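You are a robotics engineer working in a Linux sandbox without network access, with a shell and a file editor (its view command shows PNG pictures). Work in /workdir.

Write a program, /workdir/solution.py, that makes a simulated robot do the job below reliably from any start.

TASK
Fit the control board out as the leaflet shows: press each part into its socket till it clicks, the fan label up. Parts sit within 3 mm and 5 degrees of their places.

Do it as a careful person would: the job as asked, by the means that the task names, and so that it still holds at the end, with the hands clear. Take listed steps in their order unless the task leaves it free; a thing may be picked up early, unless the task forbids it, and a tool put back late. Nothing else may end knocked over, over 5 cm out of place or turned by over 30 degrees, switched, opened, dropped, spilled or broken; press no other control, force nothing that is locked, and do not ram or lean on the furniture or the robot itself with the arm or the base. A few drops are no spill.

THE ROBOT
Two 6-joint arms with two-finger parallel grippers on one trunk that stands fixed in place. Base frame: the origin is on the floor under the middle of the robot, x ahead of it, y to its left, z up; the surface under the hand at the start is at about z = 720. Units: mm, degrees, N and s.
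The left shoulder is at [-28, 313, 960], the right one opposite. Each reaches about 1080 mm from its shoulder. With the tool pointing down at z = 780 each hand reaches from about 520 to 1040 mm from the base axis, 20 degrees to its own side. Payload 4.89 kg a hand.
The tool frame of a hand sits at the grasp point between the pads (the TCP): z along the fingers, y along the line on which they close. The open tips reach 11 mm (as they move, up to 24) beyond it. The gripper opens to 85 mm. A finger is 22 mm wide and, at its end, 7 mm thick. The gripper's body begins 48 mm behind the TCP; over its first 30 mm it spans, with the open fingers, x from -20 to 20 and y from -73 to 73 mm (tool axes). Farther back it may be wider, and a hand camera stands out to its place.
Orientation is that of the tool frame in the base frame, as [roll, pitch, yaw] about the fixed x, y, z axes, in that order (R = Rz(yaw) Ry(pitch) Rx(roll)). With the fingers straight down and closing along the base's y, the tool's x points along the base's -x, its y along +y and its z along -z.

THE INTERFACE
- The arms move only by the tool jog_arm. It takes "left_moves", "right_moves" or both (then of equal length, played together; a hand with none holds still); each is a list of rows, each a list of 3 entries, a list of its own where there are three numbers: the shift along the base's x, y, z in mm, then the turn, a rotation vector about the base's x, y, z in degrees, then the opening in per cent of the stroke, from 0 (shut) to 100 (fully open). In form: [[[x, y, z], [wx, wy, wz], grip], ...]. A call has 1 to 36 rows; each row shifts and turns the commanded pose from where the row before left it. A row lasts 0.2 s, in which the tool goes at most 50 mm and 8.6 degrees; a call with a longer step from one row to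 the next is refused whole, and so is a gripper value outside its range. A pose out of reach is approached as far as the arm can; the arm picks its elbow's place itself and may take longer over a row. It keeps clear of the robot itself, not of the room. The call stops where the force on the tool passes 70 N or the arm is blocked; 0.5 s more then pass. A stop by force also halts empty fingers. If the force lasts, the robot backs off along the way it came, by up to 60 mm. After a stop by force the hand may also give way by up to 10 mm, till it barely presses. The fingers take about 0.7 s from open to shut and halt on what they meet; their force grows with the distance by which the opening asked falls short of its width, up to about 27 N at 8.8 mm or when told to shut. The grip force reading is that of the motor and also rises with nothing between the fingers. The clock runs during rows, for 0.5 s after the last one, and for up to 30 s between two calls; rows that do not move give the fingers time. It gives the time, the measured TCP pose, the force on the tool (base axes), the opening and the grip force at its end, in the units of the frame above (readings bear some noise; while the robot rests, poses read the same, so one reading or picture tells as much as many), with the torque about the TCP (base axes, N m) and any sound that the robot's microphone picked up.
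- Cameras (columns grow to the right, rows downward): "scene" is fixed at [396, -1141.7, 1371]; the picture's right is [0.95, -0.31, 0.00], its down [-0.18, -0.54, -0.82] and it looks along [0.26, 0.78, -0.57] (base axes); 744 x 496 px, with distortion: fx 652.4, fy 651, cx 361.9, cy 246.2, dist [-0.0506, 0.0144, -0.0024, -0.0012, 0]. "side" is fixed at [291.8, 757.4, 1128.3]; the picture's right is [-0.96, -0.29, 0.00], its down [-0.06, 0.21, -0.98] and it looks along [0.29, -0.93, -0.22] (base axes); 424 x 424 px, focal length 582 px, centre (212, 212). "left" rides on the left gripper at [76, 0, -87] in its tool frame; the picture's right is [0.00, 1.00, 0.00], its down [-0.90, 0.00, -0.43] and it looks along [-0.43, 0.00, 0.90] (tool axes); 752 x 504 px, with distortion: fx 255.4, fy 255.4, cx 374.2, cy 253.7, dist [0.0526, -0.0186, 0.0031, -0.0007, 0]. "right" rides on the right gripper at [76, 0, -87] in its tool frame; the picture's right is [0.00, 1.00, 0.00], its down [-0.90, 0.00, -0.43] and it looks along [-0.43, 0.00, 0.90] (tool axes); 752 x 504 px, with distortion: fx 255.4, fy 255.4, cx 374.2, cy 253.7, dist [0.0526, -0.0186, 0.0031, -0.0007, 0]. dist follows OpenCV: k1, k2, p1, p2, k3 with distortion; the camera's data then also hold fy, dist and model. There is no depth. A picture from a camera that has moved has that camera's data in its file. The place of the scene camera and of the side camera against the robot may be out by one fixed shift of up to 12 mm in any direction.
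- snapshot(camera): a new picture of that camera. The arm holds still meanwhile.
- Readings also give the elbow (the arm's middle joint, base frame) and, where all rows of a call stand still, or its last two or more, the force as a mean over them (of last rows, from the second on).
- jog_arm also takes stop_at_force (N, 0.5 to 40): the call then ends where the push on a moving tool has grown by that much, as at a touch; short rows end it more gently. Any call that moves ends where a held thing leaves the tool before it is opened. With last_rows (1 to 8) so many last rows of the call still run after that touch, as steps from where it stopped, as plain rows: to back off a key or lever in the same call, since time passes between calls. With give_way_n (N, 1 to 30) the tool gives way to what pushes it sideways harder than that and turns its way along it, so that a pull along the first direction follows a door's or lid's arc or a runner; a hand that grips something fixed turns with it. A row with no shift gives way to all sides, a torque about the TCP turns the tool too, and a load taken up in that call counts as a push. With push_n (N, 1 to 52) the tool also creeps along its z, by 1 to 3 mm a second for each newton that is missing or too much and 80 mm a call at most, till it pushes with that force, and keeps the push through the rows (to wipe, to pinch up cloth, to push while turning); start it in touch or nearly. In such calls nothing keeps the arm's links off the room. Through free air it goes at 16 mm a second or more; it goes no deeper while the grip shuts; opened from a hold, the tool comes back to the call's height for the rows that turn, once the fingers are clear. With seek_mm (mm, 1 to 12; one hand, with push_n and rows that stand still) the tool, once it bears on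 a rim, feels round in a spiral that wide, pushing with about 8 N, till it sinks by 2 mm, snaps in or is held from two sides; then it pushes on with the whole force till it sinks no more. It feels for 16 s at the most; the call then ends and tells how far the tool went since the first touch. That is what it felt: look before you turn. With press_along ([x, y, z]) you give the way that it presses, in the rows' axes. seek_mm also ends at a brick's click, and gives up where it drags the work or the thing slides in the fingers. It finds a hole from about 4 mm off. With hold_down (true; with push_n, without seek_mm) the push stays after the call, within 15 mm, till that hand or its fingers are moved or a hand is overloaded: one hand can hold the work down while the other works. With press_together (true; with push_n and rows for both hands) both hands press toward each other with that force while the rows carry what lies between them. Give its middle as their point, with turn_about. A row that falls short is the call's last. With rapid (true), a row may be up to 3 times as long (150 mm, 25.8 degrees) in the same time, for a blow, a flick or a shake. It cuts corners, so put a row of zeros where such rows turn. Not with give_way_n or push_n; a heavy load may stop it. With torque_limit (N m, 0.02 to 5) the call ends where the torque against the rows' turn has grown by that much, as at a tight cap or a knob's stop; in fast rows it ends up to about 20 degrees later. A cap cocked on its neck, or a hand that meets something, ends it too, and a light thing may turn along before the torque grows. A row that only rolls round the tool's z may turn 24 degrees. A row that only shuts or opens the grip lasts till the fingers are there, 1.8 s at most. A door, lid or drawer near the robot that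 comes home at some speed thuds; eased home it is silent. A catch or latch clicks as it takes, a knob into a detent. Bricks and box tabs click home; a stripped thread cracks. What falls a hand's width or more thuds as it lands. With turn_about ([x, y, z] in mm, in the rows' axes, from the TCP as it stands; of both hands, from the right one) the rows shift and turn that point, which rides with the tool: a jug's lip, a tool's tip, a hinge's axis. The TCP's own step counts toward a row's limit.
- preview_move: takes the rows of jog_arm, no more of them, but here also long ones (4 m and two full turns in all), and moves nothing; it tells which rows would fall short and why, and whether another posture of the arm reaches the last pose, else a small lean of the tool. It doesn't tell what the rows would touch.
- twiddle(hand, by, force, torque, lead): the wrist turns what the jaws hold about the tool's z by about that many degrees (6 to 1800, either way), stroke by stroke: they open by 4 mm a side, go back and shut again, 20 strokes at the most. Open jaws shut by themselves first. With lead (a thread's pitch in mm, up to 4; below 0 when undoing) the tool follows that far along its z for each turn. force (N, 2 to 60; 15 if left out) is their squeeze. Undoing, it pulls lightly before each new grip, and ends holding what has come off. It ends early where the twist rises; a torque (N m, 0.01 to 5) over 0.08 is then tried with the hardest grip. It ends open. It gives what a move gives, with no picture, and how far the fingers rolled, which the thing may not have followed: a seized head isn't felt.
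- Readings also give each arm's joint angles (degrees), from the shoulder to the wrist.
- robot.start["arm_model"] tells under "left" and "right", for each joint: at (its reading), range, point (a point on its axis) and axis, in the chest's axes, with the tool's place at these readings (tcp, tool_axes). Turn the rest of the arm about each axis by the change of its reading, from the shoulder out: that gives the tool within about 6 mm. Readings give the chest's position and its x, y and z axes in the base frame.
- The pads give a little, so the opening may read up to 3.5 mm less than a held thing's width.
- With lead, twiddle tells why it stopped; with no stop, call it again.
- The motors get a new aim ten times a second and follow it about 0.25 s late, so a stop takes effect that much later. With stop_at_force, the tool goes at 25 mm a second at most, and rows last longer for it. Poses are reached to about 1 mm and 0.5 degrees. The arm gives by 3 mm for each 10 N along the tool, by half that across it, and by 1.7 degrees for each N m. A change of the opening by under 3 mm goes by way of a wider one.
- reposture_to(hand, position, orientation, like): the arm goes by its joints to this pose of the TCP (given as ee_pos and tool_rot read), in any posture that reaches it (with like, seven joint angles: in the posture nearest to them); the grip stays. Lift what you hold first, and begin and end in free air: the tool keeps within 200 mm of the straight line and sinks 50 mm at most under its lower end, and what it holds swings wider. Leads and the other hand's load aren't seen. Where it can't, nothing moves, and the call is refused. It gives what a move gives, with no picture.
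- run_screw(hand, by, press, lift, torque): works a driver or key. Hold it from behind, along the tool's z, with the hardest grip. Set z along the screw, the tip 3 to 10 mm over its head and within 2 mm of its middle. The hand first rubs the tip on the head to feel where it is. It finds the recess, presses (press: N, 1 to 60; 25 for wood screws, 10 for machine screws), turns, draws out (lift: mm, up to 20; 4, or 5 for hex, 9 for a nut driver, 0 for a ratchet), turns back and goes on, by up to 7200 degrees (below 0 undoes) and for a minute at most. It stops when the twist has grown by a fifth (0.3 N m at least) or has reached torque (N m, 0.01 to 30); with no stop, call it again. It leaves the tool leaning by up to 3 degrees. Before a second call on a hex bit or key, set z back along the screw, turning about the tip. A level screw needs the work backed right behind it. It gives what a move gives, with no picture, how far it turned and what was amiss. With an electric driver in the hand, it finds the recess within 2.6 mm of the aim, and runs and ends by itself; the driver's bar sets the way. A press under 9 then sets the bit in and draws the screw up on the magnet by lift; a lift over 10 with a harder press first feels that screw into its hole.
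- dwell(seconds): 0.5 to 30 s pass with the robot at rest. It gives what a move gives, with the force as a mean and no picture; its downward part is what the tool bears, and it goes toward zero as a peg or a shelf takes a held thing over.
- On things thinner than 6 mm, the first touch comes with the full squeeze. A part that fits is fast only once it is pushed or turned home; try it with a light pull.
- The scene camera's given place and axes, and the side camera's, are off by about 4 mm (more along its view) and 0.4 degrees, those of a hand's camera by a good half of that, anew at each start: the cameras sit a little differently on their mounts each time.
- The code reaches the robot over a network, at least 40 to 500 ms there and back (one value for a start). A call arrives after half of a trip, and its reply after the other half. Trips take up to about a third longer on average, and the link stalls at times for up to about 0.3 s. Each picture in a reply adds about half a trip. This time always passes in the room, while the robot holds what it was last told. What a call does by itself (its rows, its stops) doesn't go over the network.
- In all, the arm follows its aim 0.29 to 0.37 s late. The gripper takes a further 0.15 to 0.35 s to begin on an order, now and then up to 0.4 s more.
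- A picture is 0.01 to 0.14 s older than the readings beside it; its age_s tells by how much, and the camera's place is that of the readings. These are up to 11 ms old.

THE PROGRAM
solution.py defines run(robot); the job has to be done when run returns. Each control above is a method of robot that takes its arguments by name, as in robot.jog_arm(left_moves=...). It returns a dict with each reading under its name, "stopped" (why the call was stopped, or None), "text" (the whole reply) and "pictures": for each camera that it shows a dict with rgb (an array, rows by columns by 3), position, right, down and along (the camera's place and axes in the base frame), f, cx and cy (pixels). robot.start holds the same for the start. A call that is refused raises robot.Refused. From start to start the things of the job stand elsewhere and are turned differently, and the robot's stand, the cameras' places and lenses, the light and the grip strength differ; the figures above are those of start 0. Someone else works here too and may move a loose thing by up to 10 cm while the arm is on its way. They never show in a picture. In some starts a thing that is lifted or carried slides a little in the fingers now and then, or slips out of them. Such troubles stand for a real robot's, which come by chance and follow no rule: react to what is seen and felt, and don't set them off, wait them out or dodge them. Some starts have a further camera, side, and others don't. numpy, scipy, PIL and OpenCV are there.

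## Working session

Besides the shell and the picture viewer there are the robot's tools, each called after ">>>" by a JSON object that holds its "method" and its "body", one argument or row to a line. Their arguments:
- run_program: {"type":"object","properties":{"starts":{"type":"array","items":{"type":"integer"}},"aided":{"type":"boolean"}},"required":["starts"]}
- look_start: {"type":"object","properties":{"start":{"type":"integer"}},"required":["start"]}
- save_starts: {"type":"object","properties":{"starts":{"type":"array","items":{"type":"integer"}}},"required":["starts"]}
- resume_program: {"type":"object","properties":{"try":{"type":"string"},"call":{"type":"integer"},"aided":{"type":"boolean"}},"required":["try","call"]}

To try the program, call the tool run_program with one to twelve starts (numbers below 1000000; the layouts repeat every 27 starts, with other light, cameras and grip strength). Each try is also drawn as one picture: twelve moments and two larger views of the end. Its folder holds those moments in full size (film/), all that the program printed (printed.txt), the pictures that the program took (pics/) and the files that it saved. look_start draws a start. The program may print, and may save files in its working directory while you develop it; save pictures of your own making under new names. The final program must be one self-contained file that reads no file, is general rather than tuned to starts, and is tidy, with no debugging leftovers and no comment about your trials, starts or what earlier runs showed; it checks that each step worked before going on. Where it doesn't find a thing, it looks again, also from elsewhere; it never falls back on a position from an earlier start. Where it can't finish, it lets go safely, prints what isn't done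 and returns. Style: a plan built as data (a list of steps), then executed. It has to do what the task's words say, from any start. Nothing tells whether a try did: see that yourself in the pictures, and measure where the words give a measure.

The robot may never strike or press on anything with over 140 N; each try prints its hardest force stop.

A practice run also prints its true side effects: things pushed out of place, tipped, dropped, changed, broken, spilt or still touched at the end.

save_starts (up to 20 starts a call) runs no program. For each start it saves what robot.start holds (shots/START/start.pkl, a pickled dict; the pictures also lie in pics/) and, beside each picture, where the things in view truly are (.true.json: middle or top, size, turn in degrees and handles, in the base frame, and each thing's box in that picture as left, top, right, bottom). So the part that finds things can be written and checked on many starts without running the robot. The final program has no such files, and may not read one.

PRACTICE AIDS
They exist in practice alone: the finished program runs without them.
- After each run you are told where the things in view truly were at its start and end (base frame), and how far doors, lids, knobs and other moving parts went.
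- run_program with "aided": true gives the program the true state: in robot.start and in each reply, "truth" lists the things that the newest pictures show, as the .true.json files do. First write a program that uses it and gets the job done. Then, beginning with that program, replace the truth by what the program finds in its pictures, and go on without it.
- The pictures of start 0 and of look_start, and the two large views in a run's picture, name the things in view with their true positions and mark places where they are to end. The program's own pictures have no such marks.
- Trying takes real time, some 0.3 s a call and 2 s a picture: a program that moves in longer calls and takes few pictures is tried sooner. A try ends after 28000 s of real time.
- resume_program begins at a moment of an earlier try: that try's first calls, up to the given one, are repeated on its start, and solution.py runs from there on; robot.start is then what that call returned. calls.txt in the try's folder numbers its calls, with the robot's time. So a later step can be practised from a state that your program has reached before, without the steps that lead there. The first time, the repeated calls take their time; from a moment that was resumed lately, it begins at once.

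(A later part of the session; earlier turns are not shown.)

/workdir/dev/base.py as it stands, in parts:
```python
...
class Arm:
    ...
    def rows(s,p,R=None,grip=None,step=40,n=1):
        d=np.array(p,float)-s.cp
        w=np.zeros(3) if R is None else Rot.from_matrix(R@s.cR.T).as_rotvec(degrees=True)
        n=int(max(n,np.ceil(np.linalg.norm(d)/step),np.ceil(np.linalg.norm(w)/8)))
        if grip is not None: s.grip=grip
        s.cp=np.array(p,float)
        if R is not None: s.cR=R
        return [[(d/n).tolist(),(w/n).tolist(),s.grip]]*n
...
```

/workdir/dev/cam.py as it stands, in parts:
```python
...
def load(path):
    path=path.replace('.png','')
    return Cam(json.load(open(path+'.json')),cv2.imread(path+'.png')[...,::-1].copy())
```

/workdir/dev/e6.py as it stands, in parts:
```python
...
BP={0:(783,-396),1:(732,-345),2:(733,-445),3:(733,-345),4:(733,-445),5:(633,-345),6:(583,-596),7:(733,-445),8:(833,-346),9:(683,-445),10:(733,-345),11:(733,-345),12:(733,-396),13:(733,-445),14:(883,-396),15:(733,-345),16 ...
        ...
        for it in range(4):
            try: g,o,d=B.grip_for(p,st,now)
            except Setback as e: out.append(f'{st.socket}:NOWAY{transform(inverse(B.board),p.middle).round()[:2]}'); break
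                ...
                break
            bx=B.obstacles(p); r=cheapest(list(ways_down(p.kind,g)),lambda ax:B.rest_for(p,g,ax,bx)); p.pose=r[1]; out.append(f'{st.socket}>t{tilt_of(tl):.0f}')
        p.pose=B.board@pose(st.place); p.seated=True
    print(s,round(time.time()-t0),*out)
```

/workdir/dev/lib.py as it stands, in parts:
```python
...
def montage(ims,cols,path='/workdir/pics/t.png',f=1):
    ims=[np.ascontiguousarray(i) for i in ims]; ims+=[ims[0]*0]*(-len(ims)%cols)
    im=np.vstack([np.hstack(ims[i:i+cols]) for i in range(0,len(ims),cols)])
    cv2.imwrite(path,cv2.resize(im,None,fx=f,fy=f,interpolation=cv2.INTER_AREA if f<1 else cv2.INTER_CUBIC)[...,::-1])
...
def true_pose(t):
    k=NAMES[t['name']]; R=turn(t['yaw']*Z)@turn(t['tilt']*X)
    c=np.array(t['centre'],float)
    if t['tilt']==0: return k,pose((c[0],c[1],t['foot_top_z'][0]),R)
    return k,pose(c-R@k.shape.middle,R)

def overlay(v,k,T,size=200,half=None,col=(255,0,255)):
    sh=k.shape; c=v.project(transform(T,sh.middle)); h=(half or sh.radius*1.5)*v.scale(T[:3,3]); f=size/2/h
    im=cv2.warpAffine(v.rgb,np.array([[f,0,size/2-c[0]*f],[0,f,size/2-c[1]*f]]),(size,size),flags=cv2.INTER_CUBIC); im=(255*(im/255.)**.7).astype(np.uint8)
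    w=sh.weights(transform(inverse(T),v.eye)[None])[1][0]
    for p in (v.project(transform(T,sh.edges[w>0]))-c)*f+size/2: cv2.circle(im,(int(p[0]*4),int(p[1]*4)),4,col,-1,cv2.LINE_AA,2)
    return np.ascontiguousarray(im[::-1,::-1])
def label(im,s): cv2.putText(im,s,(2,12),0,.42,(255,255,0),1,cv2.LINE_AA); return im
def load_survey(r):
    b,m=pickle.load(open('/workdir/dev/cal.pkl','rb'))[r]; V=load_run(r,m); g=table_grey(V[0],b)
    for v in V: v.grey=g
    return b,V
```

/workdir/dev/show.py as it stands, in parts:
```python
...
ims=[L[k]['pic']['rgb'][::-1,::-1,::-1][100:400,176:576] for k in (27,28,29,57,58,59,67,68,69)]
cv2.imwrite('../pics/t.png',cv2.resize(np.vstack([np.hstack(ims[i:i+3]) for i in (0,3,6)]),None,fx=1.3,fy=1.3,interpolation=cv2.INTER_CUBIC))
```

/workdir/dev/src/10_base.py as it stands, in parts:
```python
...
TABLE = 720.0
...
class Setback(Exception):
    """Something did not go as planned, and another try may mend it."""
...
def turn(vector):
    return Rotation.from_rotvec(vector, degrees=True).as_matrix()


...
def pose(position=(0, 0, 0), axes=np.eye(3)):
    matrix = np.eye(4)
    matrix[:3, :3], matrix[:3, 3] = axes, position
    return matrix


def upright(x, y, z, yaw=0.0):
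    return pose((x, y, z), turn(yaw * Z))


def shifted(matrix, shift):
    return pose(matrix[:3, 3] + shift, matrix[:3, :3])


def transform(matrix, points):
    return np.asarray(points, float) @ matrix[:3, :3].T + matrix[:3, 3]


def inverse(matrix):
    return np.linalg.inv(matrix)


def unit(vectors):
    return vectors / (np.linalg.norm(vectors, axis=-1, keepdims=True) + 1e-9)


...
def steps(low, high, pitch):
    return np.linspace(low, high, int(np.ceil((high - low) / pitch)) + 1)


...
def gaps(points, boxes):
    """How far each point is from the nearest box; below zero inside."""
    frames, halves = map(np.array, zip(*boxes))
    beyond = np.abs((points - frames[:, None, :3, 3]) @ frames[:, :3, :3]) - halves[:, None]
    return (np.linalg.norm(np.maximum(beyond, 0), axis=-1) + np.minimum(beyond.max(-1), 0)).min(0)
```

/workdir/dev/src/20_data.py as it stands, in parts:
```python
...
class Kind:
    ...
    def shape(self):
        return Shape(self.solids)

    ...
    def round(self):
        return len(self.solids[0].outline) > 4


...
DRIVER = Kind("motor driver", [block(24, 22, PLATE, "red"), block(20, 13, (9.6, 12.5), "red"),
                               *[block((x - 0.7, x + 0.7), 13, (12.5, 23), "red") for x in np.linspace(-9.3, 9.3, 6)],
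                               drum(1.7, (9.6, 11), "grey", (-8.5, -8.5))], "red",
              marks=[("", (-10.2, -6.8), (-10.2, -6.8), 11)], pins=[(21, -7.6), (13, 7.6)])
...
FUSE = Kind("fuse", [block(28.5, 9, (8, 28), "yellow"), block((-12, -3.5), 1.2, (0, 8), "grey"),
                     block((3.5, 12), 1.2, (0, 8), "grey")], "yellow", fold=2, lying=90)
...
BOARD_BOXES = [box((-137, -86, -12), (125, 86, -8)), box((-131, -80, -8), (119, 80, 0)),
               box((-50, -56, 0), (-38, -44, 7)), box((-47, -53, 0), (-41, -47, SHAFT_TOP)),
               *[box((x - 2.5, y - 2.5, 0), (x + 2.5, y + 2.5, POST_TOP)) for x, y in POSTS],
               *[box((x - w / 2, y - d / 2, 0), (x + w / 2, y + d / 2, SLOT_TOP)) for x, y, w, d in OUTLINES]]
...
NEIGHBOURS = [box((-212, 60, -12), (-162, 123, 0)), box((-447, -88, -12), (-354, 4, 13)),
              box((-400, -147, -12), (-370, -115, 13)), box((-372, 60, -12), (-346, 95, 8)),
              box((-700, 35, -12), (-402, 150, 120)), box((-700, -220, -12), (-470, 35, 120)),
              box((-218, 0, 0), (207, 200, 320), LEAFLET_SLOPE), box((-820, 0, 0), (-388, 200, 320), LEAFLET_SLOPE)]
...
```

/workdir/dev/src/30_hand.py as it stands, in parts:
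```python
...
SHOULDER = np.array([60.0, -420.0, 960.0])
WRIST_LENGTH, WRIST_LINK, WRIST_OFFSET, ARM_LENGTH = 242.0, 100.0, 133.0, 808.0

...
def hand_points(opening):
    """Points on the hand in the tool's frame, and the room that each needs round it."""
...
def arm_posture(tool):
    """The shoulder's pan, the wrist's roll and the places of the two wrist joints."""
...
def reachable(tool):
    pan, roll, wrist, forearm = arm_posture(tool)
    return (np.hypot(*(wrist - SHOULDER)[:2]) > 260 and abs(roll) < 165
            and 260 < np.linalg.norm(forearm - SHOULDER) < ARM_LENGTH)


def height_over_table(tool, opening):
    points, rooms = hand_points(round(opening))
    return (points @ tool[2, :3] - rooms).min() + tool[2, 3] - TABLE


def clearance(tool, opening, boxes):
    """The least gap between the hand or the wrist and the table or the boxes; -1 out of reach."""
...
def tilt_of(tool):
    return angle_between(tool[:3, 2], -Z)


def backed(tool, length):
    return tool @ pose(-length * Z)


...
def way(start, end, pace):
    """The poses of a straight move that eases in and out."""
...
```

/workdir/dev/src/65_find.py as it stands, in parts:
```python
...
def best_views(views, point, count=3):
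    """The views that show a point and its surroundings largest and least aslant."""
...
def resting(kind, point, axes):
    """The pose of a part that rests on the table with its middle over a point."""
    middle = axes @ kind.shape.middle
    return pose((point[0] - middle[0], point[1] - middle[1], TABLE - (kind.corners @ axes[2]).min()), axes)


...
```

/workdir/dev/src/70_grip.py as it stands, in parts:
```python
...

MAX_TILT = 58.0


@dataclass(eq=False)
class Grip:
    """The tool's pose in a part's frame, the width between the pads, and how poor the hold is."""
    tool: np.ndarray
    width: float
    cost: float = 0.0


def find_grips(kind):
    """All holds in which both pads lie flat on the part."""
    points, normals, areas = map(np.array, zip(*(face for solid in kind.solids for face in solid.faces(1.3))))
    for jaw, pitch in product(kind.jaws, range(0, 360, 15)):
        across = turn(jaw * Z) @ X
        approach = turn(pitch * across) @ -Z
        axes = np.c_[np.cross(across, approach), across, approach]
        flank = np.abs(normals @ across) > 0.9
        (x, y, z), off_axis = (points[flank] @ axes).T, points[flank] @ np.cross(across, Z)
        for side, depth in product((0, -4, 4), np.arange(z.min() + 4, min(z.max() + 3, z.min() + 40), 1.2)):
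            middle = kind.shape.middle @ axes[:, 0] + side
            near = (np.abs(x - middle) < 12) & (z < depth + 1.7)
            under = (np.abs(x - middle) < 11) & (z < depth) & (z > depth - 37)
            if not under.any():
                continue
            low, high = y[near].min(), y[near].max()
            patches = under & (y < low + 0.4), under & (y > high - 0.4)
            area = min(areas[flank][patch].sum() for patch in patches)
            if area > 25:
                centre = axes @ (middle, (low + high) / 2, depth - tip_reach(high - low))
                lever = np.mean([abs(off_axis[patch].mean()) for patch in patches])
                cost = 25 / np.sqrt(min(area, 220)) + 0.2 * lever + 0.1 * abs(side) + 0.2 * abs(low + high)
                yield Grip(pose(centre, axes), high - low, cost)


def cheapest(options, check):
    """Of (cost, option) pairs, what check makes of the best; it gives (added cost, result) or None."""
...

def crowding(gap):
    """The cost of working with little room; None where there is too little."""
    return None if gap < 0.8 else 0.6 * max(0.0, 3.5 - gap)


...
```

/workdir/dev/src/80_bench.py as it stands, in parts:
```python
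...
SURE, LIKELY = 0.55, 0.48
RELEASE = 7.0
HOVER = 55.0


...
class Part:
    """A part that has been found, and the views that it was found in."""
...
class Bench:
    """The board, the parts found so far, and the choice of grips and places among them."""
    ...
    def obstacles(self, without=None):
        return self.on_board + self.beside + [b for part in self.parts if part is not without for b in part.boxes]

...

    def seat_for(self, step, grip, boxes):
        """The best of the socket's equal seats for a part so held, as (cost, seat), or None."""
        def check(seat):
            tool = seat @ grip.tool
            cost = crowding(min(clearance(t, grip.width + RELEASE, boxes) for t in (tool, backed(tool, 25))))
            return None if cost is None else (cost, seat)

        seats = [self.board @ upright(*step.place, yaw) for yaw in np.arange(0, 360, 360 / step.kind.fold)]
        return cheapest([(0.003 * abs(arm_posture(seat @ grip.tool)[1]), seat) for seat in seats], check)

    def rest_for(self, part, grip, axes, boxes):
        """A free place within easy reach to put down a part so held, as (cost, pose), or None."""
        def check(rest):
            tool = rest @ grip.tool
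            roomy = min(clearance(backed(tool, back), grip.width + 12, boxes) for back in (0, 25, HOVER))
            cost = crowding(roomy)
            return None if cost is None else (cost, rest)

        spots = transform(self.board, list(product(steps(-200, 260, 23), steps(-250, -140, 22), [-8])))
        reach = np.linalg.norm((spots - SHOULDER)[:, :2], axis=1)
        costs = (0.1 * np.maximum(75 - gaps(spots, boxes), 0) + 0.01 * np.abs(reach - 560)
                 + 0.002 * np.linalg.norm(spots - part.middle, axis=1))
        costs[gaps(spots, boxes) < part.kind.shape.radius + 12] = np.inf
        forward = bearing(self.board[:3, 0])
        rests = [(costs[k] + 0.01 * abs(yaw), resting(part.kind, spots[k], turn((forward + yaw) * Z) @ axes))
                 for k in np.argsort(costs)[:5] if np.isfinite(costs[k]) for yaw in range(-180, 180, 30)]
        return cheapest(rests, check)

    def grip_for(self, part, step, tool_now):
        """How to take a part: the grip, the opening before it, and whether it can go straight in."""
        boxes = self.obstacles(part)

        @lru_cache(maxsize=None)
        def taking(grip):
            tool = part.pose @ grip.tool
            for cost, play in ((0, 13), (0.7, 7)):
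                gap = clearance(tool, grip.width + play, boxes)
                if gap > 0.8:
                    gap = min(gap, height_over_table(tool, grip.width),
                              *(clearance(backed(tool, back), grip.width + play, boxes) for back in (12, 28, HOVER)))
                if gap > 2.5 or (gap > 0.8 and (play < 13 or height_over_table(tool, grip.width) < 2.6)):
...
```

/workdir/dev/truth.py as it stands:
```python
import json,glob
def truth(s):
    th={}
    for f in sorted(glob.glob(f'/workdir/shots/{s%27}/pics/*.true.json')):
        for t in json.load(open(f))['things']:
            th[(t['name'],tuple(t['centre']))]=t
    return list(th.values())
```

```bash
cd /workdir/dev; ls ../runs/012_start0; cat > e8.py <<'EOF'
from lib import *
import re
from collections import Counter
P=pickle.load(open('../runs/012_start0/prev.pkl','rb'))
C=Counter(); rows=[]
for T,n,t in P:
    pan,roll,w,f=arm_posture(T); r=np.hypot(*(w-SHOULDER)[:2]); d=np.linalg.norm(f-SHOULDER)
    ok='every row' in t
    why='' if ok else re.search(r'\(row \d+: ([^;(]*)',t).group(1)
    C[why]+=1
    rows.append((why,round(r),round(d),round(roll),round(tilt_of(T)),T[:3,3].round(),w.round(),f.round(),reachable(T),t))
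print(C)
for x in sorted(rows,key=lambda x:(x[0],x[1])):
    if x[0]: print(*x[:9],re.search(r'short: (row [\d, ]*)',x[9]).group(1)[:20],re.search(r'short by ([^;)]*)',x[9]).group(1))
okr=[x for x in rows if not x[0]]
print('min r',sorted(x[1] for x in okr)[:12],'min d',sorted(x[2] for x in okr)[:12],'max d',sorted(x[2] for x in okr)[-8:],'roll',sorted(abs(x[3]) for x in okr)[-8:])
EOF
python3 e8.py | cut -c1-200 | head -120
```

```text
calls.txt
film
film.png
pics
prev.pkl
printed.txt
solution.py
Counter({'': 367, 'joint 3 at its end ': 34, "the arm would meet the robot's body": 15, 'joint 6 at its end ': 3, 'joint 3, 6 at its end ': 1})
joint 3 at its end  893 824 -115 55 [ 664. -767.  743.] [ 849. -838.  882.] [ 722. -910.  963.] False row 6  7.0 mm and 2.0 degrees
joint 3 at its end  905 829 -80 45 [ 771. -601.  818.] [ 940. -630.  989.] [ 824. -727. 1059.] False row 5  9.0 mm and 3.0 degrees
joint 3 at its end  905 824 2 45 [ 790. -673.  798.] [ 869. -824.  970.] [ 732. -890. 1036.] False row 4  5.0 mm and 1.0 degrees
joint 3 at its end  906 824 -68 55 [ 830. -358.  804.] [ 937. -191.  943.] [ 877. -331. 1010.] False row 6  4.0 mm and 2.0 degrees
joint 3 at its end  910 828 119 45 [ 765. -163.  784.] [889. -46. 955.] [ 854. -194. 1021.] False row 6  8.0 mm and 3.0 degrees
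joint 3 at its end  910 821 -164 55 [1060. -724.  822.] [ 882. -810.  961.] [ 741. -875.  903.] False row 9  5.0 mm and 1.0 degrees
joint 3 at its end  911 822 -45 30 [ 832. -252.  815.] [ 951. -228. 1025.] [ 873. -366. 1074.] False row 4  5.0 mm and 1.0 degrees
joint 3 at its end  919 825 43 45 [ 909. -515.  799.] [ 940. -684.  970.] [ 806. -768. 1020.] False row 5  8.0 mm and 2.0 degrees
joint 3 at its end  919 821 -8 55 [1033. -733.  792.] [ 872. -849.  930.] [ 720. -903.  890.] False row 5  6.0 mm and 0.0 degrees
joint 3 at its end  920 824 -130 30 [1042. -764.  790.] [ 932. -714.  999.] [ 795. -794.  949.] False row 6  8.0 mm and 1.0 degrees
joint 3 at its end  924 827 7 55 [1032. -400.  763.] [ 961. -215.  902.] [ 879. -355.  865.] False row 4  11.0 mm and 2.0 degrees
joint 3 at its end  925 821 82 0 [ 945. -689.  816.] [ 945. -689. 1058.] [ 798. -767. 1058.] False row 6  4.0 mm and 1.0 degrees
joint 3 at its end  925 819 32 15 [1039. -309.  777.] [ 977. -299. 1011.] [ 879. -430.  985.] False row 4  4.0 mm and 0.0 degrees
joint 3 at its end  926 820 60 0 [ 980. -313.  796.] [ 980. -313. 1038.] [ 876. -443. 1038.] False row 4  4.0 mm and 1.0 degrees
joint 3 at its end  927 824 80 15 [ 925. -522.  766.] [ 977. -556. 1000.] [ 846. -656. 1025.] False row 6  6.0 mm and 2.0 degrees
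joint 3 at its end  928 823 -95 15 [ 938. -333.  782.] [ 978. -285. 1016.] [ 879. -418. 1033.] False row 6  6.0 mm and 2.0 degrees
joint 3 at its end  928 822 -117 15 [ 970. -443.  798.] [ 987. -383. 1032.] [ 874. -505. 1037.] False row 6  5.0 mm and 1.0 degrees
joint 3 at its end  929 827 -151 15 [ 941. -322.  812.] [ 977. -271. 1046.] [ 881. -406. 1062.] False row 8  10.0 mm and 4.0 degrees
joint 3 at its end  929 826 -72 30 [ 935. -881.  744.] [ 925. -760.  953.] [ 777. -829.  922.] False row 5  13.0 mm and 1.0 degrees
joint 3 at its end  930 824 -145 30 [ 907. -596.  752.] [ 986. -504.  961.] [ 861. -611.  987.] False row 8  8.0 mm and 3.0 degrees
joint 3 at its end  930 823 -116 0 [ 894. -831.  776.] [ 894. -831. 1018.] [ 737. -884. 1018.] False row 5  8.0 mm and 1.0 degrees
joint 3 at its end  931 821 173 30 [ 905. -781.  773.] [ 956. -672.  983.] [ 811. -753.  984.] False row 11  6.0 mm and 2.0 degrees
joint 3 at its end  931 823 176 0 [ 982. -291.  767.] [ 982. -291. 1009.] [ 881. -423. 1009.] False row 10  6.0 mm and 3.0 degrees
joint 3 at its end  932 827 146 15 [ 810. -865.  748.] [ 870. -881.  982.] [ 712. -926. 1006.] False row 10  11.0 mm and 4.0 degrees
joint 3 at its end  932 829 -142 0 [ 960. -663.  825.] [ 960. -663. 1067.] [ 815. -746. 1067.] False row 7  12.0 mm and 3.0 degrees
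joint 3 at its end  932 825 -87 0 [903. -22. 777.] [ 903.  -22. 1019.] [ 846. -179. 1019.] False row 6  10.0 mm and 2.0 degrees
joint 3 at its end  932 824 -109 0 [ 989. -498.  757.] [ 989. -498.  999.] [ 862. -605.  999.] False row 6  9.0 mm and 2.0 degrees
joint 3 at its end  933 827 0 15 [ 997. -518.  797.] [ 980. -578. 1030.] [ 843. -674. 1031.] False row 4  10.0 mm and 1.0 degrees
joint 3 at its end  933 830 -36 0 [ 989. -335.  819.] [ 989. -335. 1061.] [ 883. -463. 1061.] False row 4  14.0 mm and 1.0 degrees
joint 3 at its end  934 828 22 15 [930. -84. 799.] [ 952. -143. 1033.] [ 874. -290. 1038.] False row 4  13.0 mm and 1.0 degrees
joint 3 at its end  934 825 163 15 [1005. -524.  740.] [ 993. -463.  974.] [ 870. -575.  964.] False row 9, 10  4.0 mm and 1.0 degrees
joint 3 at its end  935 829 29 0 [ 965. -654.  791.] [ 965. -654. 1033.] [ 822. -738. 1033.] False row 4  13.0 mm and 1.0 degrees
joint 3 at its end  935 826 -80 0 [ 994. -460.  743.] [ 994. -460.  985.] [ 872. -572.  985.] False row 4  11.0 mm and 2.0 degrees
joint 3 at its end  935 826 -32 15 [ 991. -671.  749.] [ 975. -611.  983.] [ 837. -702.  968.] False row 5  13.0 mm and 0.0 degrees
joint 3, 6 at its end  930 821 -178 0 [ 988. -366.  764.] [ 988. -366. 1006.] [ 877. -490. 1006.] False row 9  5.0 mm and 2.0 degrees
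joint 6 at its end  519 404 178 30 [474. -85. 798.] [ 379.  -11. 1008.] [ 380. -177.  993.] False row 8  4.0 mm and 1.0 degrees
joint 6 at its end  740 629 178 15 [ 671. -828.  746.] [ 639. -881.  980.] [ 473. -893.  988.] False row 12  4.0 mm and 3.0 degrees
joint 6 at its end  893 784 -178 15 [ 972. -546.  766.] [ 935. -596. 1000.] [ 796. -687.  993.] False row 9  4.0 mm and 2.0 degrees
the arm would meet the robot's body 185 81 -123 55 [ 425. -487.  784.] [ 228. -499.  923.] [  71. -454.  887.] False row 4, 5  39.0 mm and 12.0 degrees
the arm would meet the robot's body 224 119 -46 45 [ 442. -517.  780.] [ 273. -489.  951.] [ 118. -500.  894.] False row 3  31.0 mm and 5.0 degrees
the arm would meet the robot's body 225 185 -85 55 [ 448. -532.  766.] [ 285. -419.  905.] [ 161. -493.  823.] False row 4, 5  23.0 mm and 6.0 degrees
the arm would meet the robot's body 226 142 7 55 [ 477. -469.  830.] [ 286. -417.  968.] [ 160. -491.  888.] False row 4  12.0 mm and 4.0 degrees
the arm would meet the robot's body 230 201 130 55 [ 444. -461.  748.] [ 279. -351.  886.] [ 182. -459.  806.] False row 8, 9  22.0 mm and 14.0 degrees
the arm would meet the robot's body 235 200 109 55 [ 488. -441.  753.] [ 294. -400.  892.] [ 177. -487.  811.] False row 7, 8  12.0 mm and 8.0 degrees
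the arm would meet the robot's body 237 142 41 45 [ 401. -346.  780.] [ 246. -274.  951.] [ 180. -412.  885.] False row 4  22.0 mm and 5.0 degrees
the arm would meet the robot's body 239 116 39 30 [ 419. -431.  763.] [ 299. -412.  973.] [ 154. -478.  926.] False row 4, 5  18.0 mm and 5.0 degrees
the arm would meet the robot's body 241 139 14 45 [ 441. -567.  769.] [ 274. -531.  941.] [ 117. -522.  886.] False row 5  26.0 mm and 7.0 degrees
the arm would meet the robot's body 256 189 87 55 [ 382. -104.  777.] [ 258. -258.  916.] [ 208. -400.  844.] False row 5  32.0 mm and 7.0 degrees
the arm would meet the robot's body 272 147 17 30 [ 446. -367.  813.] [ 332. -409. 1023.] [ 189. -485.  986.] False row 4  4.0 mm and 1.0 degrees
the arm would meet the robot's body 272 141 135 45 [ 414. -414.  749.] [ 302. -543.  920.] [ 138. -537.  945.] False row 10, 11  3.0 mm and 2.0 degrees
the arm would meet the robot's body 273 141 -109 55 [ 433. -326.  793.] [ 323. -491.  932.] [ 161. -518.  958.] False row 5  5.0 mm and 1.0 degrees
the arm would meet the robot's body 274 228 -159 55 [ 519. -513.  764.] [ 333. -444.  903.] [ 210. -522.  821.] False row 8  5.0 mm and 3.0 degrees
the arm would meet the robot's body 322 284 76 55 [384. -20. 744.] [ 232. -147.  883.] [ 257. -290.  801.] True row 4, 5  28.0 mm and 4.0 degrees
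min r [273, 278, 279, 280, 281, 282, 284, 285, 294, 296, 298, 307] min d [153, 159, 162, 166, 168, 170, 177, 185, 186, 192, 195, 195] max d [818, 818, 818, 819, 820, 820, 820, 820] roll [177, 177, 177
```

```bash
cd /workdir/dev; python3 - <<'EOF'
import re
s=open('src/30_hand.py').read()
s=s.replace("ARM_LENGTH = 242.0, 100.0, 133.0, 808.0","ARM_LENGTH = 242.0, 100.0, 133.0, 812.0")
s=s.replace("""    return (np.hypot(*(wrist - SHOULDER)[:2]) > 260 and abs(roll) < 165
            and 260 < np.linalg.norm(forearm - SHOULDER) < ARM_LENGTH)""","""    return wrist[0] > 345 and abs(roll) < 170 and 170 < np.linalg.norm(forearm - SHOULDER) < ARM_LENGTH""")
open('src/30_hand.py','w').write(s)
EOF
cat > e7.py <<'EOF'
from lib import *
exec(open('e6.py').read().split('\n')[2])
import matplotlib; matplotlib.use('Agg'); import matplotlib.pyplot as plt
fig,ax=plt.subplots(1,1,figsize=(16,11))
for f,h in BOARD_BOXES+NEIGHBOURS:
    c=transform(f,np.array([(-1,-1,-1),(1,-1,-1),(1,1,-1),(-1,1,-1),(-1,-1,-1)])*h); ax.plot(c[:,0],c[:,1],'k',lw=.6)
for s in range(27):
    b=upright(*BP[s],732,-90)
    for t in truth(s):
        if t['name']=='fuse':
            k,T=true_pose(t); T=inverse(b)@T
            c=transform(T,[(-14.25,0,8),(14.25,0,8),(14.25,0,28),(-14.25,0,28),(-14.25,0,8)]); ax.plot(c[:,0],c[:,1],'y' if abs(t['tilt']-90)<2 else 'r'); ax.text(*c[:4].mean(0)[:2],str(s))
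            c=transform(T,[(-12,0,8),(-12,0,0),(12,0,0),(12,0,8)]); ax.plot(c[:,0],c[:,1],'gray')
ax.set_aspect(1); ax.set_xlim(-420,400); ax.set_ylim(-330,260); plt.tight_layout(); plt.savefig('../pics/t.png',dpi=85)
EOF
python3 e7.py
```

```text
Traceback (most recent call last):
  File "/workdir/dev/e7.py", line 3, in <module>
    import matplotlib; matplotlib.use('Agg'); import matplotlib.pyplot as plt
    ^^^^^^^^^^^^^^^^^
ModuleNotFoundError: No module named 'matplotlib'
```

```bash
cd /workdir/dev; cat > e7.py <<'EOF'
from lib import *
exec(open('e6.py').read().split('\n')[2])
im=np.full((1000,1400,3),255,np.uint8); S=1.7
def px(c): return np.c_[(c[:,0]+430)*S,(265-c[:,1])*S].round().astype(np.int32)
for f,h in BOARD_BOXES+NEIGHBOURS:
    c=transform(f,np.array([(-1,-1,-1),(1,-1,-1),(1,1,-1),(-1,1,-1)])*h); cv2.polylines(im,[px(c)],True,(0,0,0))
for s in range(27):
    b=upright(*BP[s],732,-90)
    for t in truth(s):
        if t['name']=='fuse':
            k,T=true_pose(t); T=inverse(b)@T
            c=transform(T,[(-14.25,0,8),(14.25,0,8),(14.25,0,28),(-14.25,0,28)]); cv2.polylines(im,[px(c)],True,(0,160,0) if abs(t['tilt']-90)<2 else (0,0,255),2); cv2.putText(im,str(s),tuple(int(v) for v in px(c).mean(0)+(-8,4)),0,.45,(0,0,0))
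            c=transform(T,[(-12,0,8),(-12,0,0),(12,0,0),(12,0,8)]); cv2.polylines(im,[px(c)],False,(120,120,120))
cv2.imwrite('../pics/t.png',im)
EOF
python3 e7.py
```

```text
(no output)
```

View /workdir/pics/t.png

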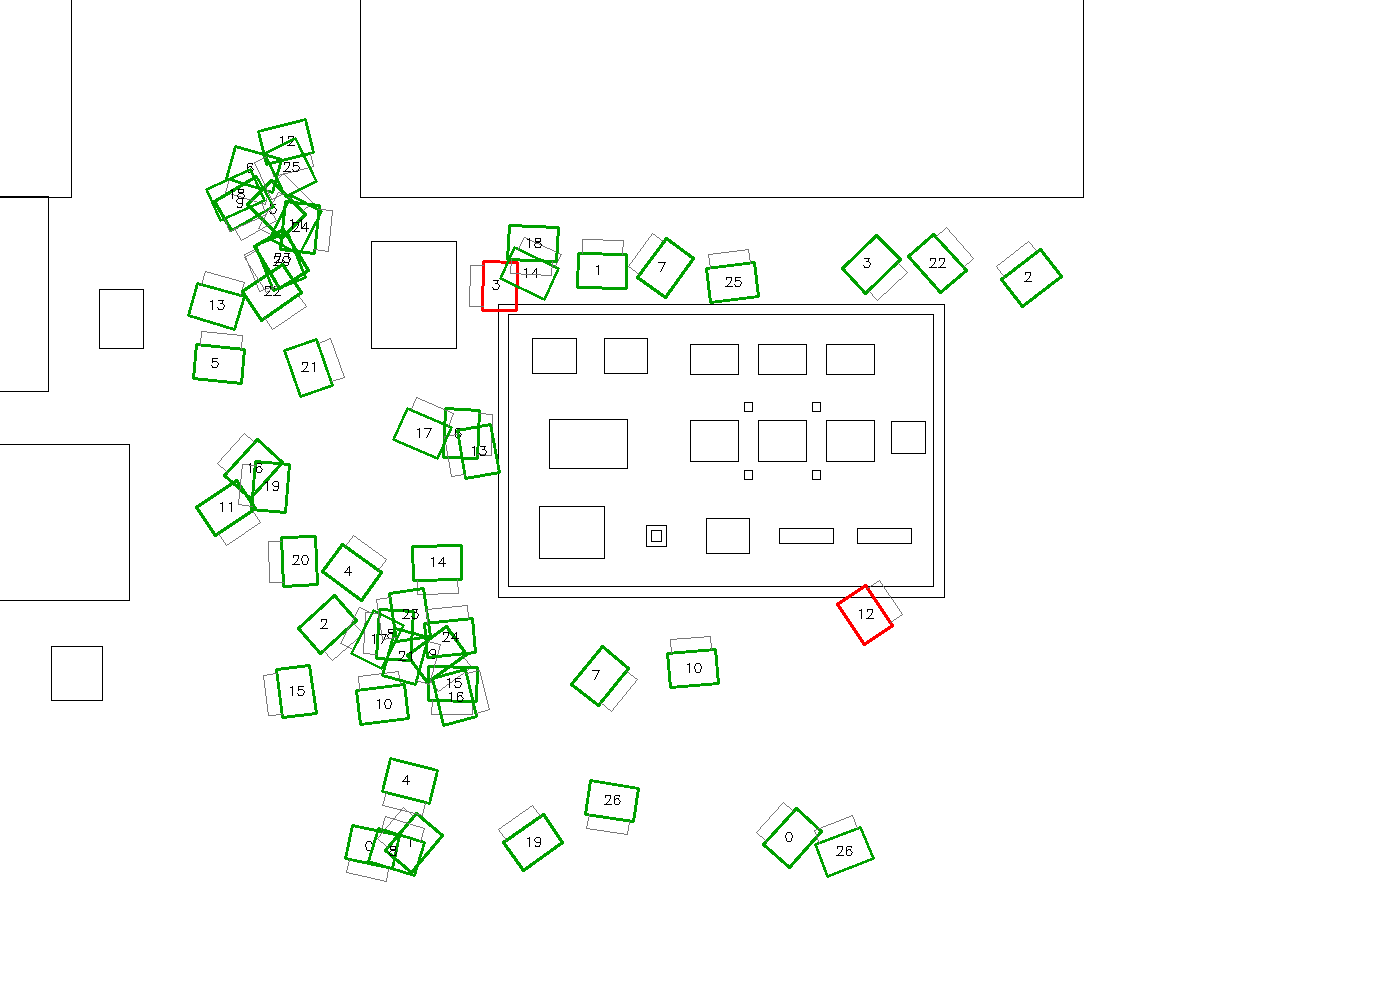

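```bash
cd /workdir/dev; cat > e7.py <<'EOF'
from lib import *
ims=[]
for r in ('011_start30','011_start39','011_start41'):
    b,V=load_survey(r); s=int(r.split('start')[1])
    for t in truth(s):
        if t['name']=='fuse':
            k,T=true_pose(t); L=inverse(b)@T
            if np.abs(L[0,3])<150 and abs(L[1,3])<125:
                print(s,t, L[:3,3])
                for v in best_views(V,T[:3,3],3)[:3]:
                    ims.append(label(overlay(v,k,shifted(T,(0,0,0)),330,55),str(s)))
montage(ims,3)
EOF
python3 e7.py
```

```text
30 {'name': 'fuse', 'centre': [840.0, -430.0, 724.0], 'size': [29.0, 9.0, 28.0], 'yaw': 134.0, 'tilt': 90, 'foot_top_z': [720.0, 729.0], 'box': [108, 255, 122, 263]} [94.38 96.96 -8.  ]
39 {'name': 'fuse', 'centre': [639.0, -478.0, 726.0], 'size': [29.0, 9.0, 28.0], 'yaw': -146.0, 'tilt': 93, 'foot_top_z': [720.0, 733.0], 'box': [237, 233, 250, 241]} [ 93.13 -86.68  -5.27]
41 {'name': 'fuse', 'centre': [991.0, -279.0, 724.0], 'size': [29.0, 9.0, 28.0], 'yaw': -115.0, 'tilt': 90, 'foot_top_z': [720.0, 729.0], 'box': [296, 216, 307, 225]} [-111.59  120.74   -8.  ]
```

View /workdir/pics/t.png

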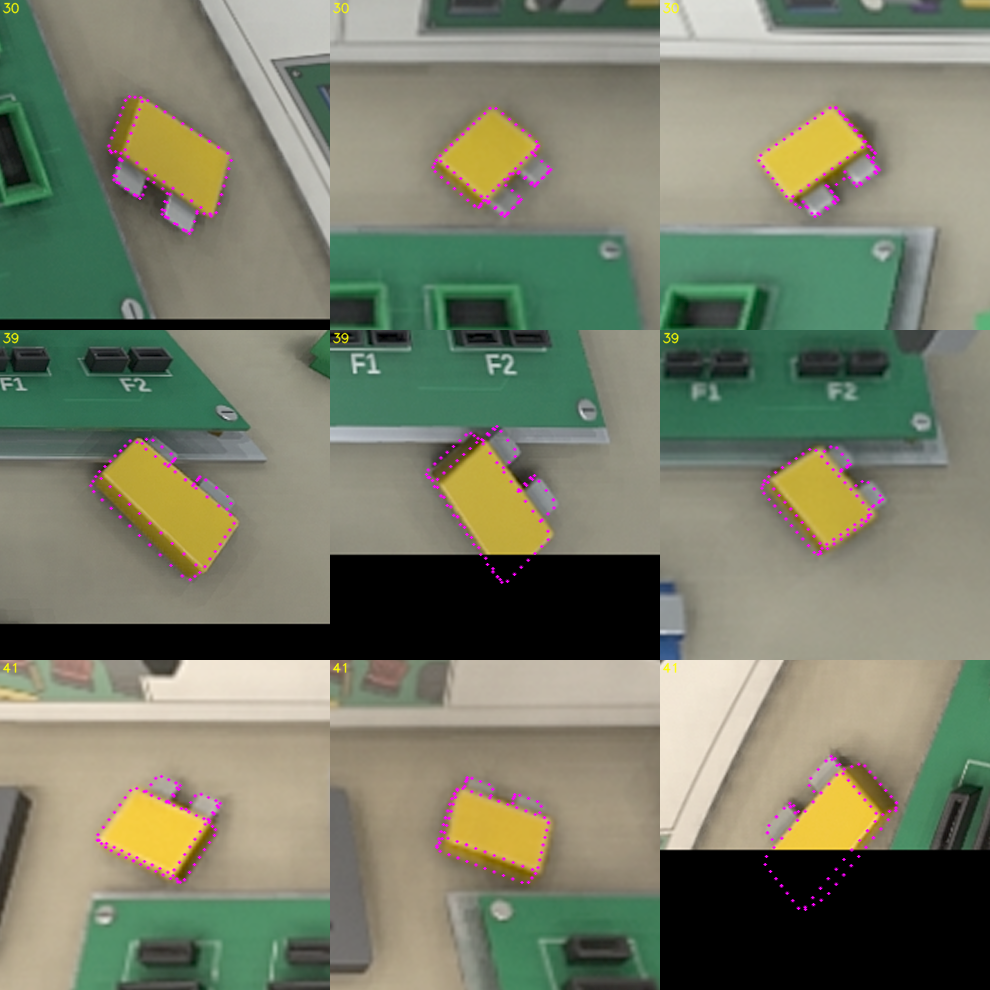

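```bash
cd /workdir/dev; python3 - <<'EOF'
s=open('src/70_grip.py').read()
s=s.replace("for jaw, pitch in product(kind.jaws, range(0, 360, 15)):","for jaw, pitch in product(kind.jaws, np.arange(0, 360, 7.5 if kind.lying else 15)):")
s=s.replace("for side, depth in product((0, -4, 4), np.arange(z.min() + 4, min(z.max() + 3, z.min() + 40), 1.2)):",
"""depths = np.arange(z.min() + 4, min(z.max() + 3, z.min() + 32), 1.2)
        for side, depth in product((0, -4, 4) if kind.round else (0, -4, 4, -9, 9, -14, 14), depths):""")
open('src/70_grip.py','w').write(s)
s=open('src/80_bench.py').read()
i=s.index("    def seat_for")
s=s[:i]+'''    def seat_for(self, step, grip, boxes):
        """The best of the socket's equal seats for a part so held, as (cost, seat), or None."""
        def check(seat):
            tool = seat @ grip.tool
            return crowding([tool, backed(tool, 25), shifted(tool, 15 * Z)], grip.width + RELEASE, boxes, seat)

        seats = [self.board @ upright(*step.place, yaw) for yaw in np.arange(0, 360, 360 / step.kind.fold)]
        return cheapest([(0.003 * abs(arm_posture(seat @ grip.tool)[1]), seat) for seat in seats], check)

    def rest_for(self, part, step, grip, boxes):
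        """The best free place to put down a part so held, as (cost, pose), or None."""
        def check(option):
            rest, last = option
            tool = rest @ grip.tool
            found = crowding([backed(tool, back) for back in (0, 25, HOVER)], grip.width + 12, boxes, rest)
            return found if found and (not last or self.straight_in(step, rest, boxes)) else None

        spots = transform(self.board, list(product(steps(-200, 260, 23), steps(-250, -140, 22), [-8])))
        room, reach = gaps(spots, boxes), np.linalg.norm((spots - SHOULDER)[:, :2], axis=1)
        costs = (0.1 * np.maximum(75 - room, 0) + 0.01 * np.abs(reach - 600)
                 + 0.002 * np.linalg.norm(spots - part.middle, axis=1))
        free = [k for k in np.argsort(costs) if room[k] > part.kind.shape.radius + 12][:8]
        rests = [(cost + costs[k], resting(part.kind, spots[k], turn(yaw * Z) @ axes), last)
                 for cost, axes, last in ways_down(part.kind, grip) for k in free for yaw in range(0, 360, 30)]
        return cheapest([(cost + 0.003 * abs(arm_posture(rest @ grip.tool)[1]), (rest, last))
                         for cost, rest, last in rests], check)

    def straight_in(self, step, where, boxes):
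        """The best grip that takes a part from a pose right into its socket, or None."""
        grips = [(0.05 * grip.tilt, grip) for grip in step.kind.grips
                 if grip.tilt < (MAX_TILT if step.kind.lying else 5)]
        return best_grip(where, grips, boxes, lambda grip: self.seat_for(step, grip, boxes))

    def grip_for(self, part, step):
        """How to take a part: the grip, the opening before it, and whether it can go straight in."""
        boxes = self.obstacles(part)
        best = self.straight_in(step, part.pose, boxes)
        if best:
            return *best[1], True
        grips = [(min(way[0] for way in ways), grip) for grip in part.kind.grips
                 if fits_over_table(part.pose, grip) and (ways := list(ways_down(part.kind, grip)))]
        best = best_grip(part.pose, grips, boxes, lambda grip: self.rest_for(part, step, grip, boxes))
        if not best:
            raise Setback(f"no way to take the {part.kind.name} where it lies")
        return *best[1], False


'''
s=s.replace("RELEASE = 7.0\nHOVER = 55.0\n","RELEASE = 7.0\n")
open('src/80_bench.py','w').write(s)
s=open('src/70_grip.py').read()
s=s.replace("MAX_TILT = 58.0\n","MAX_TILT = 58.0\nHOVER = 55.0\n")
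s=s.replace("    cost: float = 0.0\n","""    cost: float = 0.0

    @cached_property
    def tilt(self):
        return tilt_of(self.tool)
""")
i=s.index("def crowding")
s=s[:i]+'''def crowding(tools, opening, boxes, result):
    """The cost of the hand's being short of room in some poses, with a result; None if it has none."""
    gap = np.inf
    for tool in tools:
        gap = min(gap, clearance(tool, opening, boxes))
        if gap < 0.8:
            return None
    return 0.6 * max(0.0, 3.5 - gap), result


def fits_over_table(where, grip):
    tool = where @ grip.tool
    return -tool[2, 2] > np.cos(np.radians(MAX_TILT)) and height_over_table(tool, grip.width) > 0.8


def best_grip(where, grips, boxes, onward):
    """Of (cost, grip) pairs, the best for a part in a pose that can be carried onward, and its opening."""
    def check(grip):
        tools = [backed(where @ grip.tool, back) for back in (0, 12, 28, HOVER)]
        first = cheapest([(0, 13), (0.7, 7), (2.5, 4.5)], lambda play: crowding(tools, grip.width + play, boxes, play))
        second = first and onward(grip)
        return second and (first[0] + second[0], (grip, grip.width + first[1]))

    def effort(tool):
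        return 0.05 * tilt_of(tool) + 0.003 * abs(arm_posture(tool)[1])

    return cheapest([(cost + grip.cost + effort(where @ grip.tool), grip)
                     for cost, grip in grips if fits_over_table(where, grip)], check)


def ways_down(kind, grip):
    """How a held part can be put on the table: a cost, its axes there, and whether it usually rests so."""
    side = unit(np.cross(grip.tool[:3, 1], Z))
    for up in (side, -side) if kind.lying else (Z, side, -side):
        axes = np.eye(3) if up is Z else np.array([np.cross(-Z, up), -Z, up])
        rest = resting(kind, (0, 0), axes)
        if fits_over_table(rest, grip):
            usual = up is Z or bool(kind.lying and abs(up[1]) > 0.9)
            height = transform(rest, kind.shape.middle)[2] - TABLE
            yield 12 * (not usual) + 0.05 * tilt_of(rest @ grip.tool) + 0.15 * height, axes, usual


'''
open('src/70_grip.py','w').write(s)
s=open('e6.py').read()
s=s.replace("B.grip_for(p,st,now)","B.grip_for(p,st)").replace("r=cheapest(list(ways_down(p.kind,g)),lambda ax:B.rest_for(p,g,ax,bx))","r=B.rest_for(p,st,g,bx)").replace("out.append(f'{st.socket}>t{tilt_of(tl):.0f}')","out.append(f'{st.socket}>t{tilt_of(tl):.0f}+{o-g.width:.0f}c{g.cost:.1f}')")
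s=s.replace("    print(s,round(time.time()-t0),*out)","    print(s,round(time.time()-t0),*out,flush=True)")
open('e6.py','w').write(s)
EOF
timeout 500 python3 e6.py 0 1 3 12 5 6
```

```text
[('controller', 4688), ('motor driver', 3590), ('relay', 11572), ('terminal plug', 10806), ('fuse', 22416), ('display', 6008), ('radio', 2668), ('buzzer', 10464), ('knob', 9456), ('fan', 12616)] 6.675614356994629
0 6 MCU:w20+13t0z12.0 J1:w20+13t0z11.2 J2:w20+13t0z11.2 J3:w20+13t0z11.2 K1:w19+13t0z10.8 K2:w19+13t0z13.2 M1:w16+13t0z10.2 M2:w16+13t0z11.4 M3:w16+13t0z11.4 F1:w28+13t38z16.9 F2:w28+13t38z17.7 LCD:w24+13t0z12.0 RF:w16+13t0z12.0 BZ:w22+13t0z8.0 the shaft:w19+13t0z3.9 the posts:w50+13t0z1.0
1 136 J1:NOWAY[-256.  229.] F1>t0+13c2.6 F1:w28+13t38 F2:w28+13t38
3 248 F1>t8+13c3.4 F1:w28+13t38 F2>t0+13c3.3 F2:w28+13t38
12 11 F1:NOWAY[ 82. -94.] F2:NOWAY[-261.  178.]
```

```bash
cd /workdir/dev; python3 - <<'EOF'
s=open('src/80_bench.py').read()
s=s.replace("""        best = best_grip(part.pose, grips, boxes, lambda grip: self.rest_for(part, step, grip, boxes))""",
"""        best = best_grip(part.pose, grips, boxes, lambda grip: self.rest_for(part, step, grip, boxes) and (0,))""")
open('src/80_bench.py','w').write(s)
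EOF
cat > e7.py <<'EOF'
from lib import *
exec(open('e6.py').read().split('\n')[2])
def diag(s,name,near):
    B=Bench(upright(*BP[s],732,-90))
    for t in truth(s):
        k,T=true_pose(t); B.parts.append(Part(k,T,[]))
    p=min((p for p in B.parts if p.kind is name),key=lambda p:np.linalg.norm(transform(inverse(B.board),p.middle)[:2]-near))
    print(s,(inverse(B.board)@p.pose).round(2)[:3])
    bx=B.obstacles(p); R=[]
    for g in p.kind.grips:
        if fits_over_table(p.pose,g):
            R.append((clearance(p.pose@g.tool,g.width+4.5,bx),g))
    R.sort(key=lambda r:-r[0]); print(len(R)); seen=set()
    for c,g in R:
        T=p.pose@g.tool; key=tuple(T[:3,:3].round(1).ravel())
        if key in seen: continue
        seen.add(key)
        pts,rooms=hand_points(round(g.width+4.5)); P=transform(T,pts)
        G=np.array([gaps(P,[b])-rooms for b in bx]); i,j=np.unravel_index(G.argmin(),G.shape)
        print(' c',round(c,1),'reach',reachable(T),round(np.linalg.norm(arm_posture(T)[3]-SHOULDER)),round(arm_posture(T)[1]),'tilt',round(tilt_of(T)),'z',(inverse(B.board)@T)[:3,2].round(1),'x',(inverse(B.board)@T)[:3,0].round(1),'box',i,round(G.min(),1),'pt',pts[j].round(),'cost',round(g.cost,1),[round(clearance(backed(T,b),g.width+4.5,bx),1) for b in (12,28,55)])
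        if len(seen)>7: break
print(len(BOARD_BOXES))
diag(1,DRIVER,(-256,229)); diag(12,FUSE,(-261,178)); diag(12,FUSE,(82,-94))
EOF
python3 e7.py | sed 's/np.float64//g'
```

```text
22
1 [[  -0.98   -0.17    0.   -256.  ]
 [   0.17   -0.98    0.    229.  ]
 [   0.      0.      1.    -12.  ]]
766
 c -1.0 reach False 852 22 tilt 0 z [ 0.  0. -1.] x [-0.2 -1.   0. ] box 28 -35.2 pt [-20. -73. -48.] cost 3.2 [-1.0, -1.0, -1.0]
 c -1.0 reach False 917 20 tilt 15 z [-0.  -0.3 -1. ] x [-0.2 -1.   0.3] box 28 -46.6 pt [-20. -73. -69.] cost 4.1 [-1.0, -1.0, -1.0]
 c -1.0 reach False 985 17 tilt 30 z [-0.1 -0.5 -0.9] x [-0.2 -0.9  0.5] box 28 -51.3 pt [-20. -73. -80.] cost 5.4 [-1.0, -1.0, -1.0]
 c -1.0 reach False 1047 13 tilt 45 z [-0.1 -0.7 -0.7] x [-0.1 -0.7  0.7] box 28 -54.1 pt [-20. -73. -80.] cost 5.3 [-1.0, -1.0, -1.0]
 c -1.0 reach False 852 -68 tilt 0 z [ 0.  0. -1.] x [ 1.  -0.2  0. ] box 28 -16.7 pt [ 62. -17. -83.] cost 4.0 [-1.0, -1.0, -1.0]
 c -1.0 reach False 890 -63 tilt 15 z [ 0.3 -0.  -1. ] x [ 1.  -0.2  0.3] box 28 -11.4 pt [ 74. -17. -83.] cost 5.4 [-1.0, -1.0, -1.0]
 c -1.0 reach False 930 -57 tilt 30 z [ 0.5 -0.1 -0.9] x [ 0.9 -0.2  0.5] box 29 -22.1 pt [  -0.   -0. -206.] cost 6.2 [-1.0, -1.0, -1.0]
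 c -1.0 reach False 970 -49 tilt 45 z [ 0.7 -0.1 -0.7] x [ 0.7 -0.1  0.7] box 29 -56.3 pt [  -0.   -0. -188.] cost 6.5 [-1.0, -1.0, -1.0]
12 [[  -0.97    0.     -0.24 -257.61]
 [  -0.24   -0.      0.97  164.42]
 [   0.      1.      0.     -8.  ]]
297
 c -1.0 reach False 825 -4 tilt 8 z [ 0.  -0.1 -1. ] x [ 0.2 -1.   0.1] box 28 -25.7 pt [-20. -73. -48.] cost 3.9 [-1.0, -1.0, -1.0]
 c -1.0 reach False 863 -4 tilt 15 z [ 0.1 -0.3 -1. ] x [ 0.2 -0.9  0.3] box 28 -25.8 pt [-10. -73. -48.] cost 4.8 [-1.0, -1.0, -1.0]
 c -1.0 reach False 901 -3 tilt 23 z [ 0.1 -0.4 -0.9] x [ 0.2 -0.9  0.4] box 28 -25.7 pt [  0. -73. -48.] cost 5.4 [-1.0, -1.0, -1.0]
 c -1.0 reach False 939 -3 tilt 30 z [ 0.1 -0.5 -0.9] x [ 0.2 -0.8  0.5] box 28 -25.5 pt [ 10. -73. -48.] cost 5.5 [-1.0, -1.0, -1.0]
 c -1.0 reach False 976 -3 tilt 38 z [ 0.1 -0.6 -0.8] x [ 0.2 -0.8  0.6] box 28 -25.2 pt [ 20. -73. -48.] cost 4.6 [-1.0, -1.0, -1.0]
 c -1.0 reach False 1011 -2 tilt 45 z [ 0.2 -0.7 -0.7] x [ 0.2 -0.7  0.7] box 28 -22.7 pt [ 20. -73. -48.] cost 4.8 [-1.0, -1.0, -1.0]
 c -1.0 reach False 1042 -2 tilt 53 z [ 0.2 -0.8 -0.6] x [ 0.1 -0.6  0.8] box 28 -21.3 pt [ 20. -73. -48.] cost 5.1 [-1.0, -1.0, -1.0]
 c -1.0 reach False 1011 178 tilt 45 z [ 0.2 -0.7 -0.7] x [-0.2  0.7 -0.7] box 28 -22.7 pt [-20.  73. -48.] cost 4.8 [-1.0, -1.0, -1.0]
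12 [[  0.56  -0.04  -0.83  93.59]
 [ -0.83  -0.03  -0.56 -86.18]
 [  0.     1.    -0.05  -5.27]]
556
 c -1.4 reach True 389 -137 tilt 41 z [ 0.5  0.4 -0.8] x [0.6 0.4 0.6] box 1 -1.4 pt [  0. -24.  24.] cost 4.6 [(5.1), (16.9), (33.9)]
 c -1.4 reach True 389 43 tilt 41 z [ 0.5  0.4 -0.8] x [-0.6 -0.4 -0.6] box 1 -1.4 pt [ 0. 24. 24.] cost 4.6 [(5.1), (16.9), (33.9)]
 c -1.4 reach True 498 -146 tilt 12 z [-0.2 -0.1 -1. ] x [ 0.8  0.5 -0.2] box 1 -1.4 pt [ 11. -24.  19.] cost 5.7 [(5.1), (20.8), (42.0)]
 c -1.4 reach True 498 34 tilt 12 z [-0.2 -0.1 -1. ] x [-0.8 -0.5  0.2] box 1 -1.4 pt [-11.  20.  19.] cost 5.7 [(5.1), (20.8), (42.0)]
 c -1.5 reach True 393 -137 tilt 33 z [ 0.5  0.3 -0.8] x [0.7 0.5 0.5] box 1 -1.5 pt [ -6. -24.  24.] cost 5.5 [(5.7), (19.2), (41.4)]
 c -1.5 reach True 393 43 tilt 33 z [ 0.5  0.3 -0.8] x [-0.7 -0.5 -0.5] box 1 -1.5 pt [ 6. 24. 24.] cost 5.5 [(5.7), (19.2), (41.4)]
 c -1.5 reach True 391 -138 tilt 48 z [ 0.6  0.4 -0.7] x [0.6 0.4 0.7] box 0 -1.5 pt [-11. -24.  24.] cost 4.8 [(4.9), (15.8), (26.3)]
 c -1.6 reach True 473 -143 tilt 5 z [-0.1 -0.  -1. ] x [ 0.8  0.6 -0.1] box 1 -1.6 pt [ 11. -24.  24.] cost 5.5 [(5.6), (21.5), (44.9)]
```

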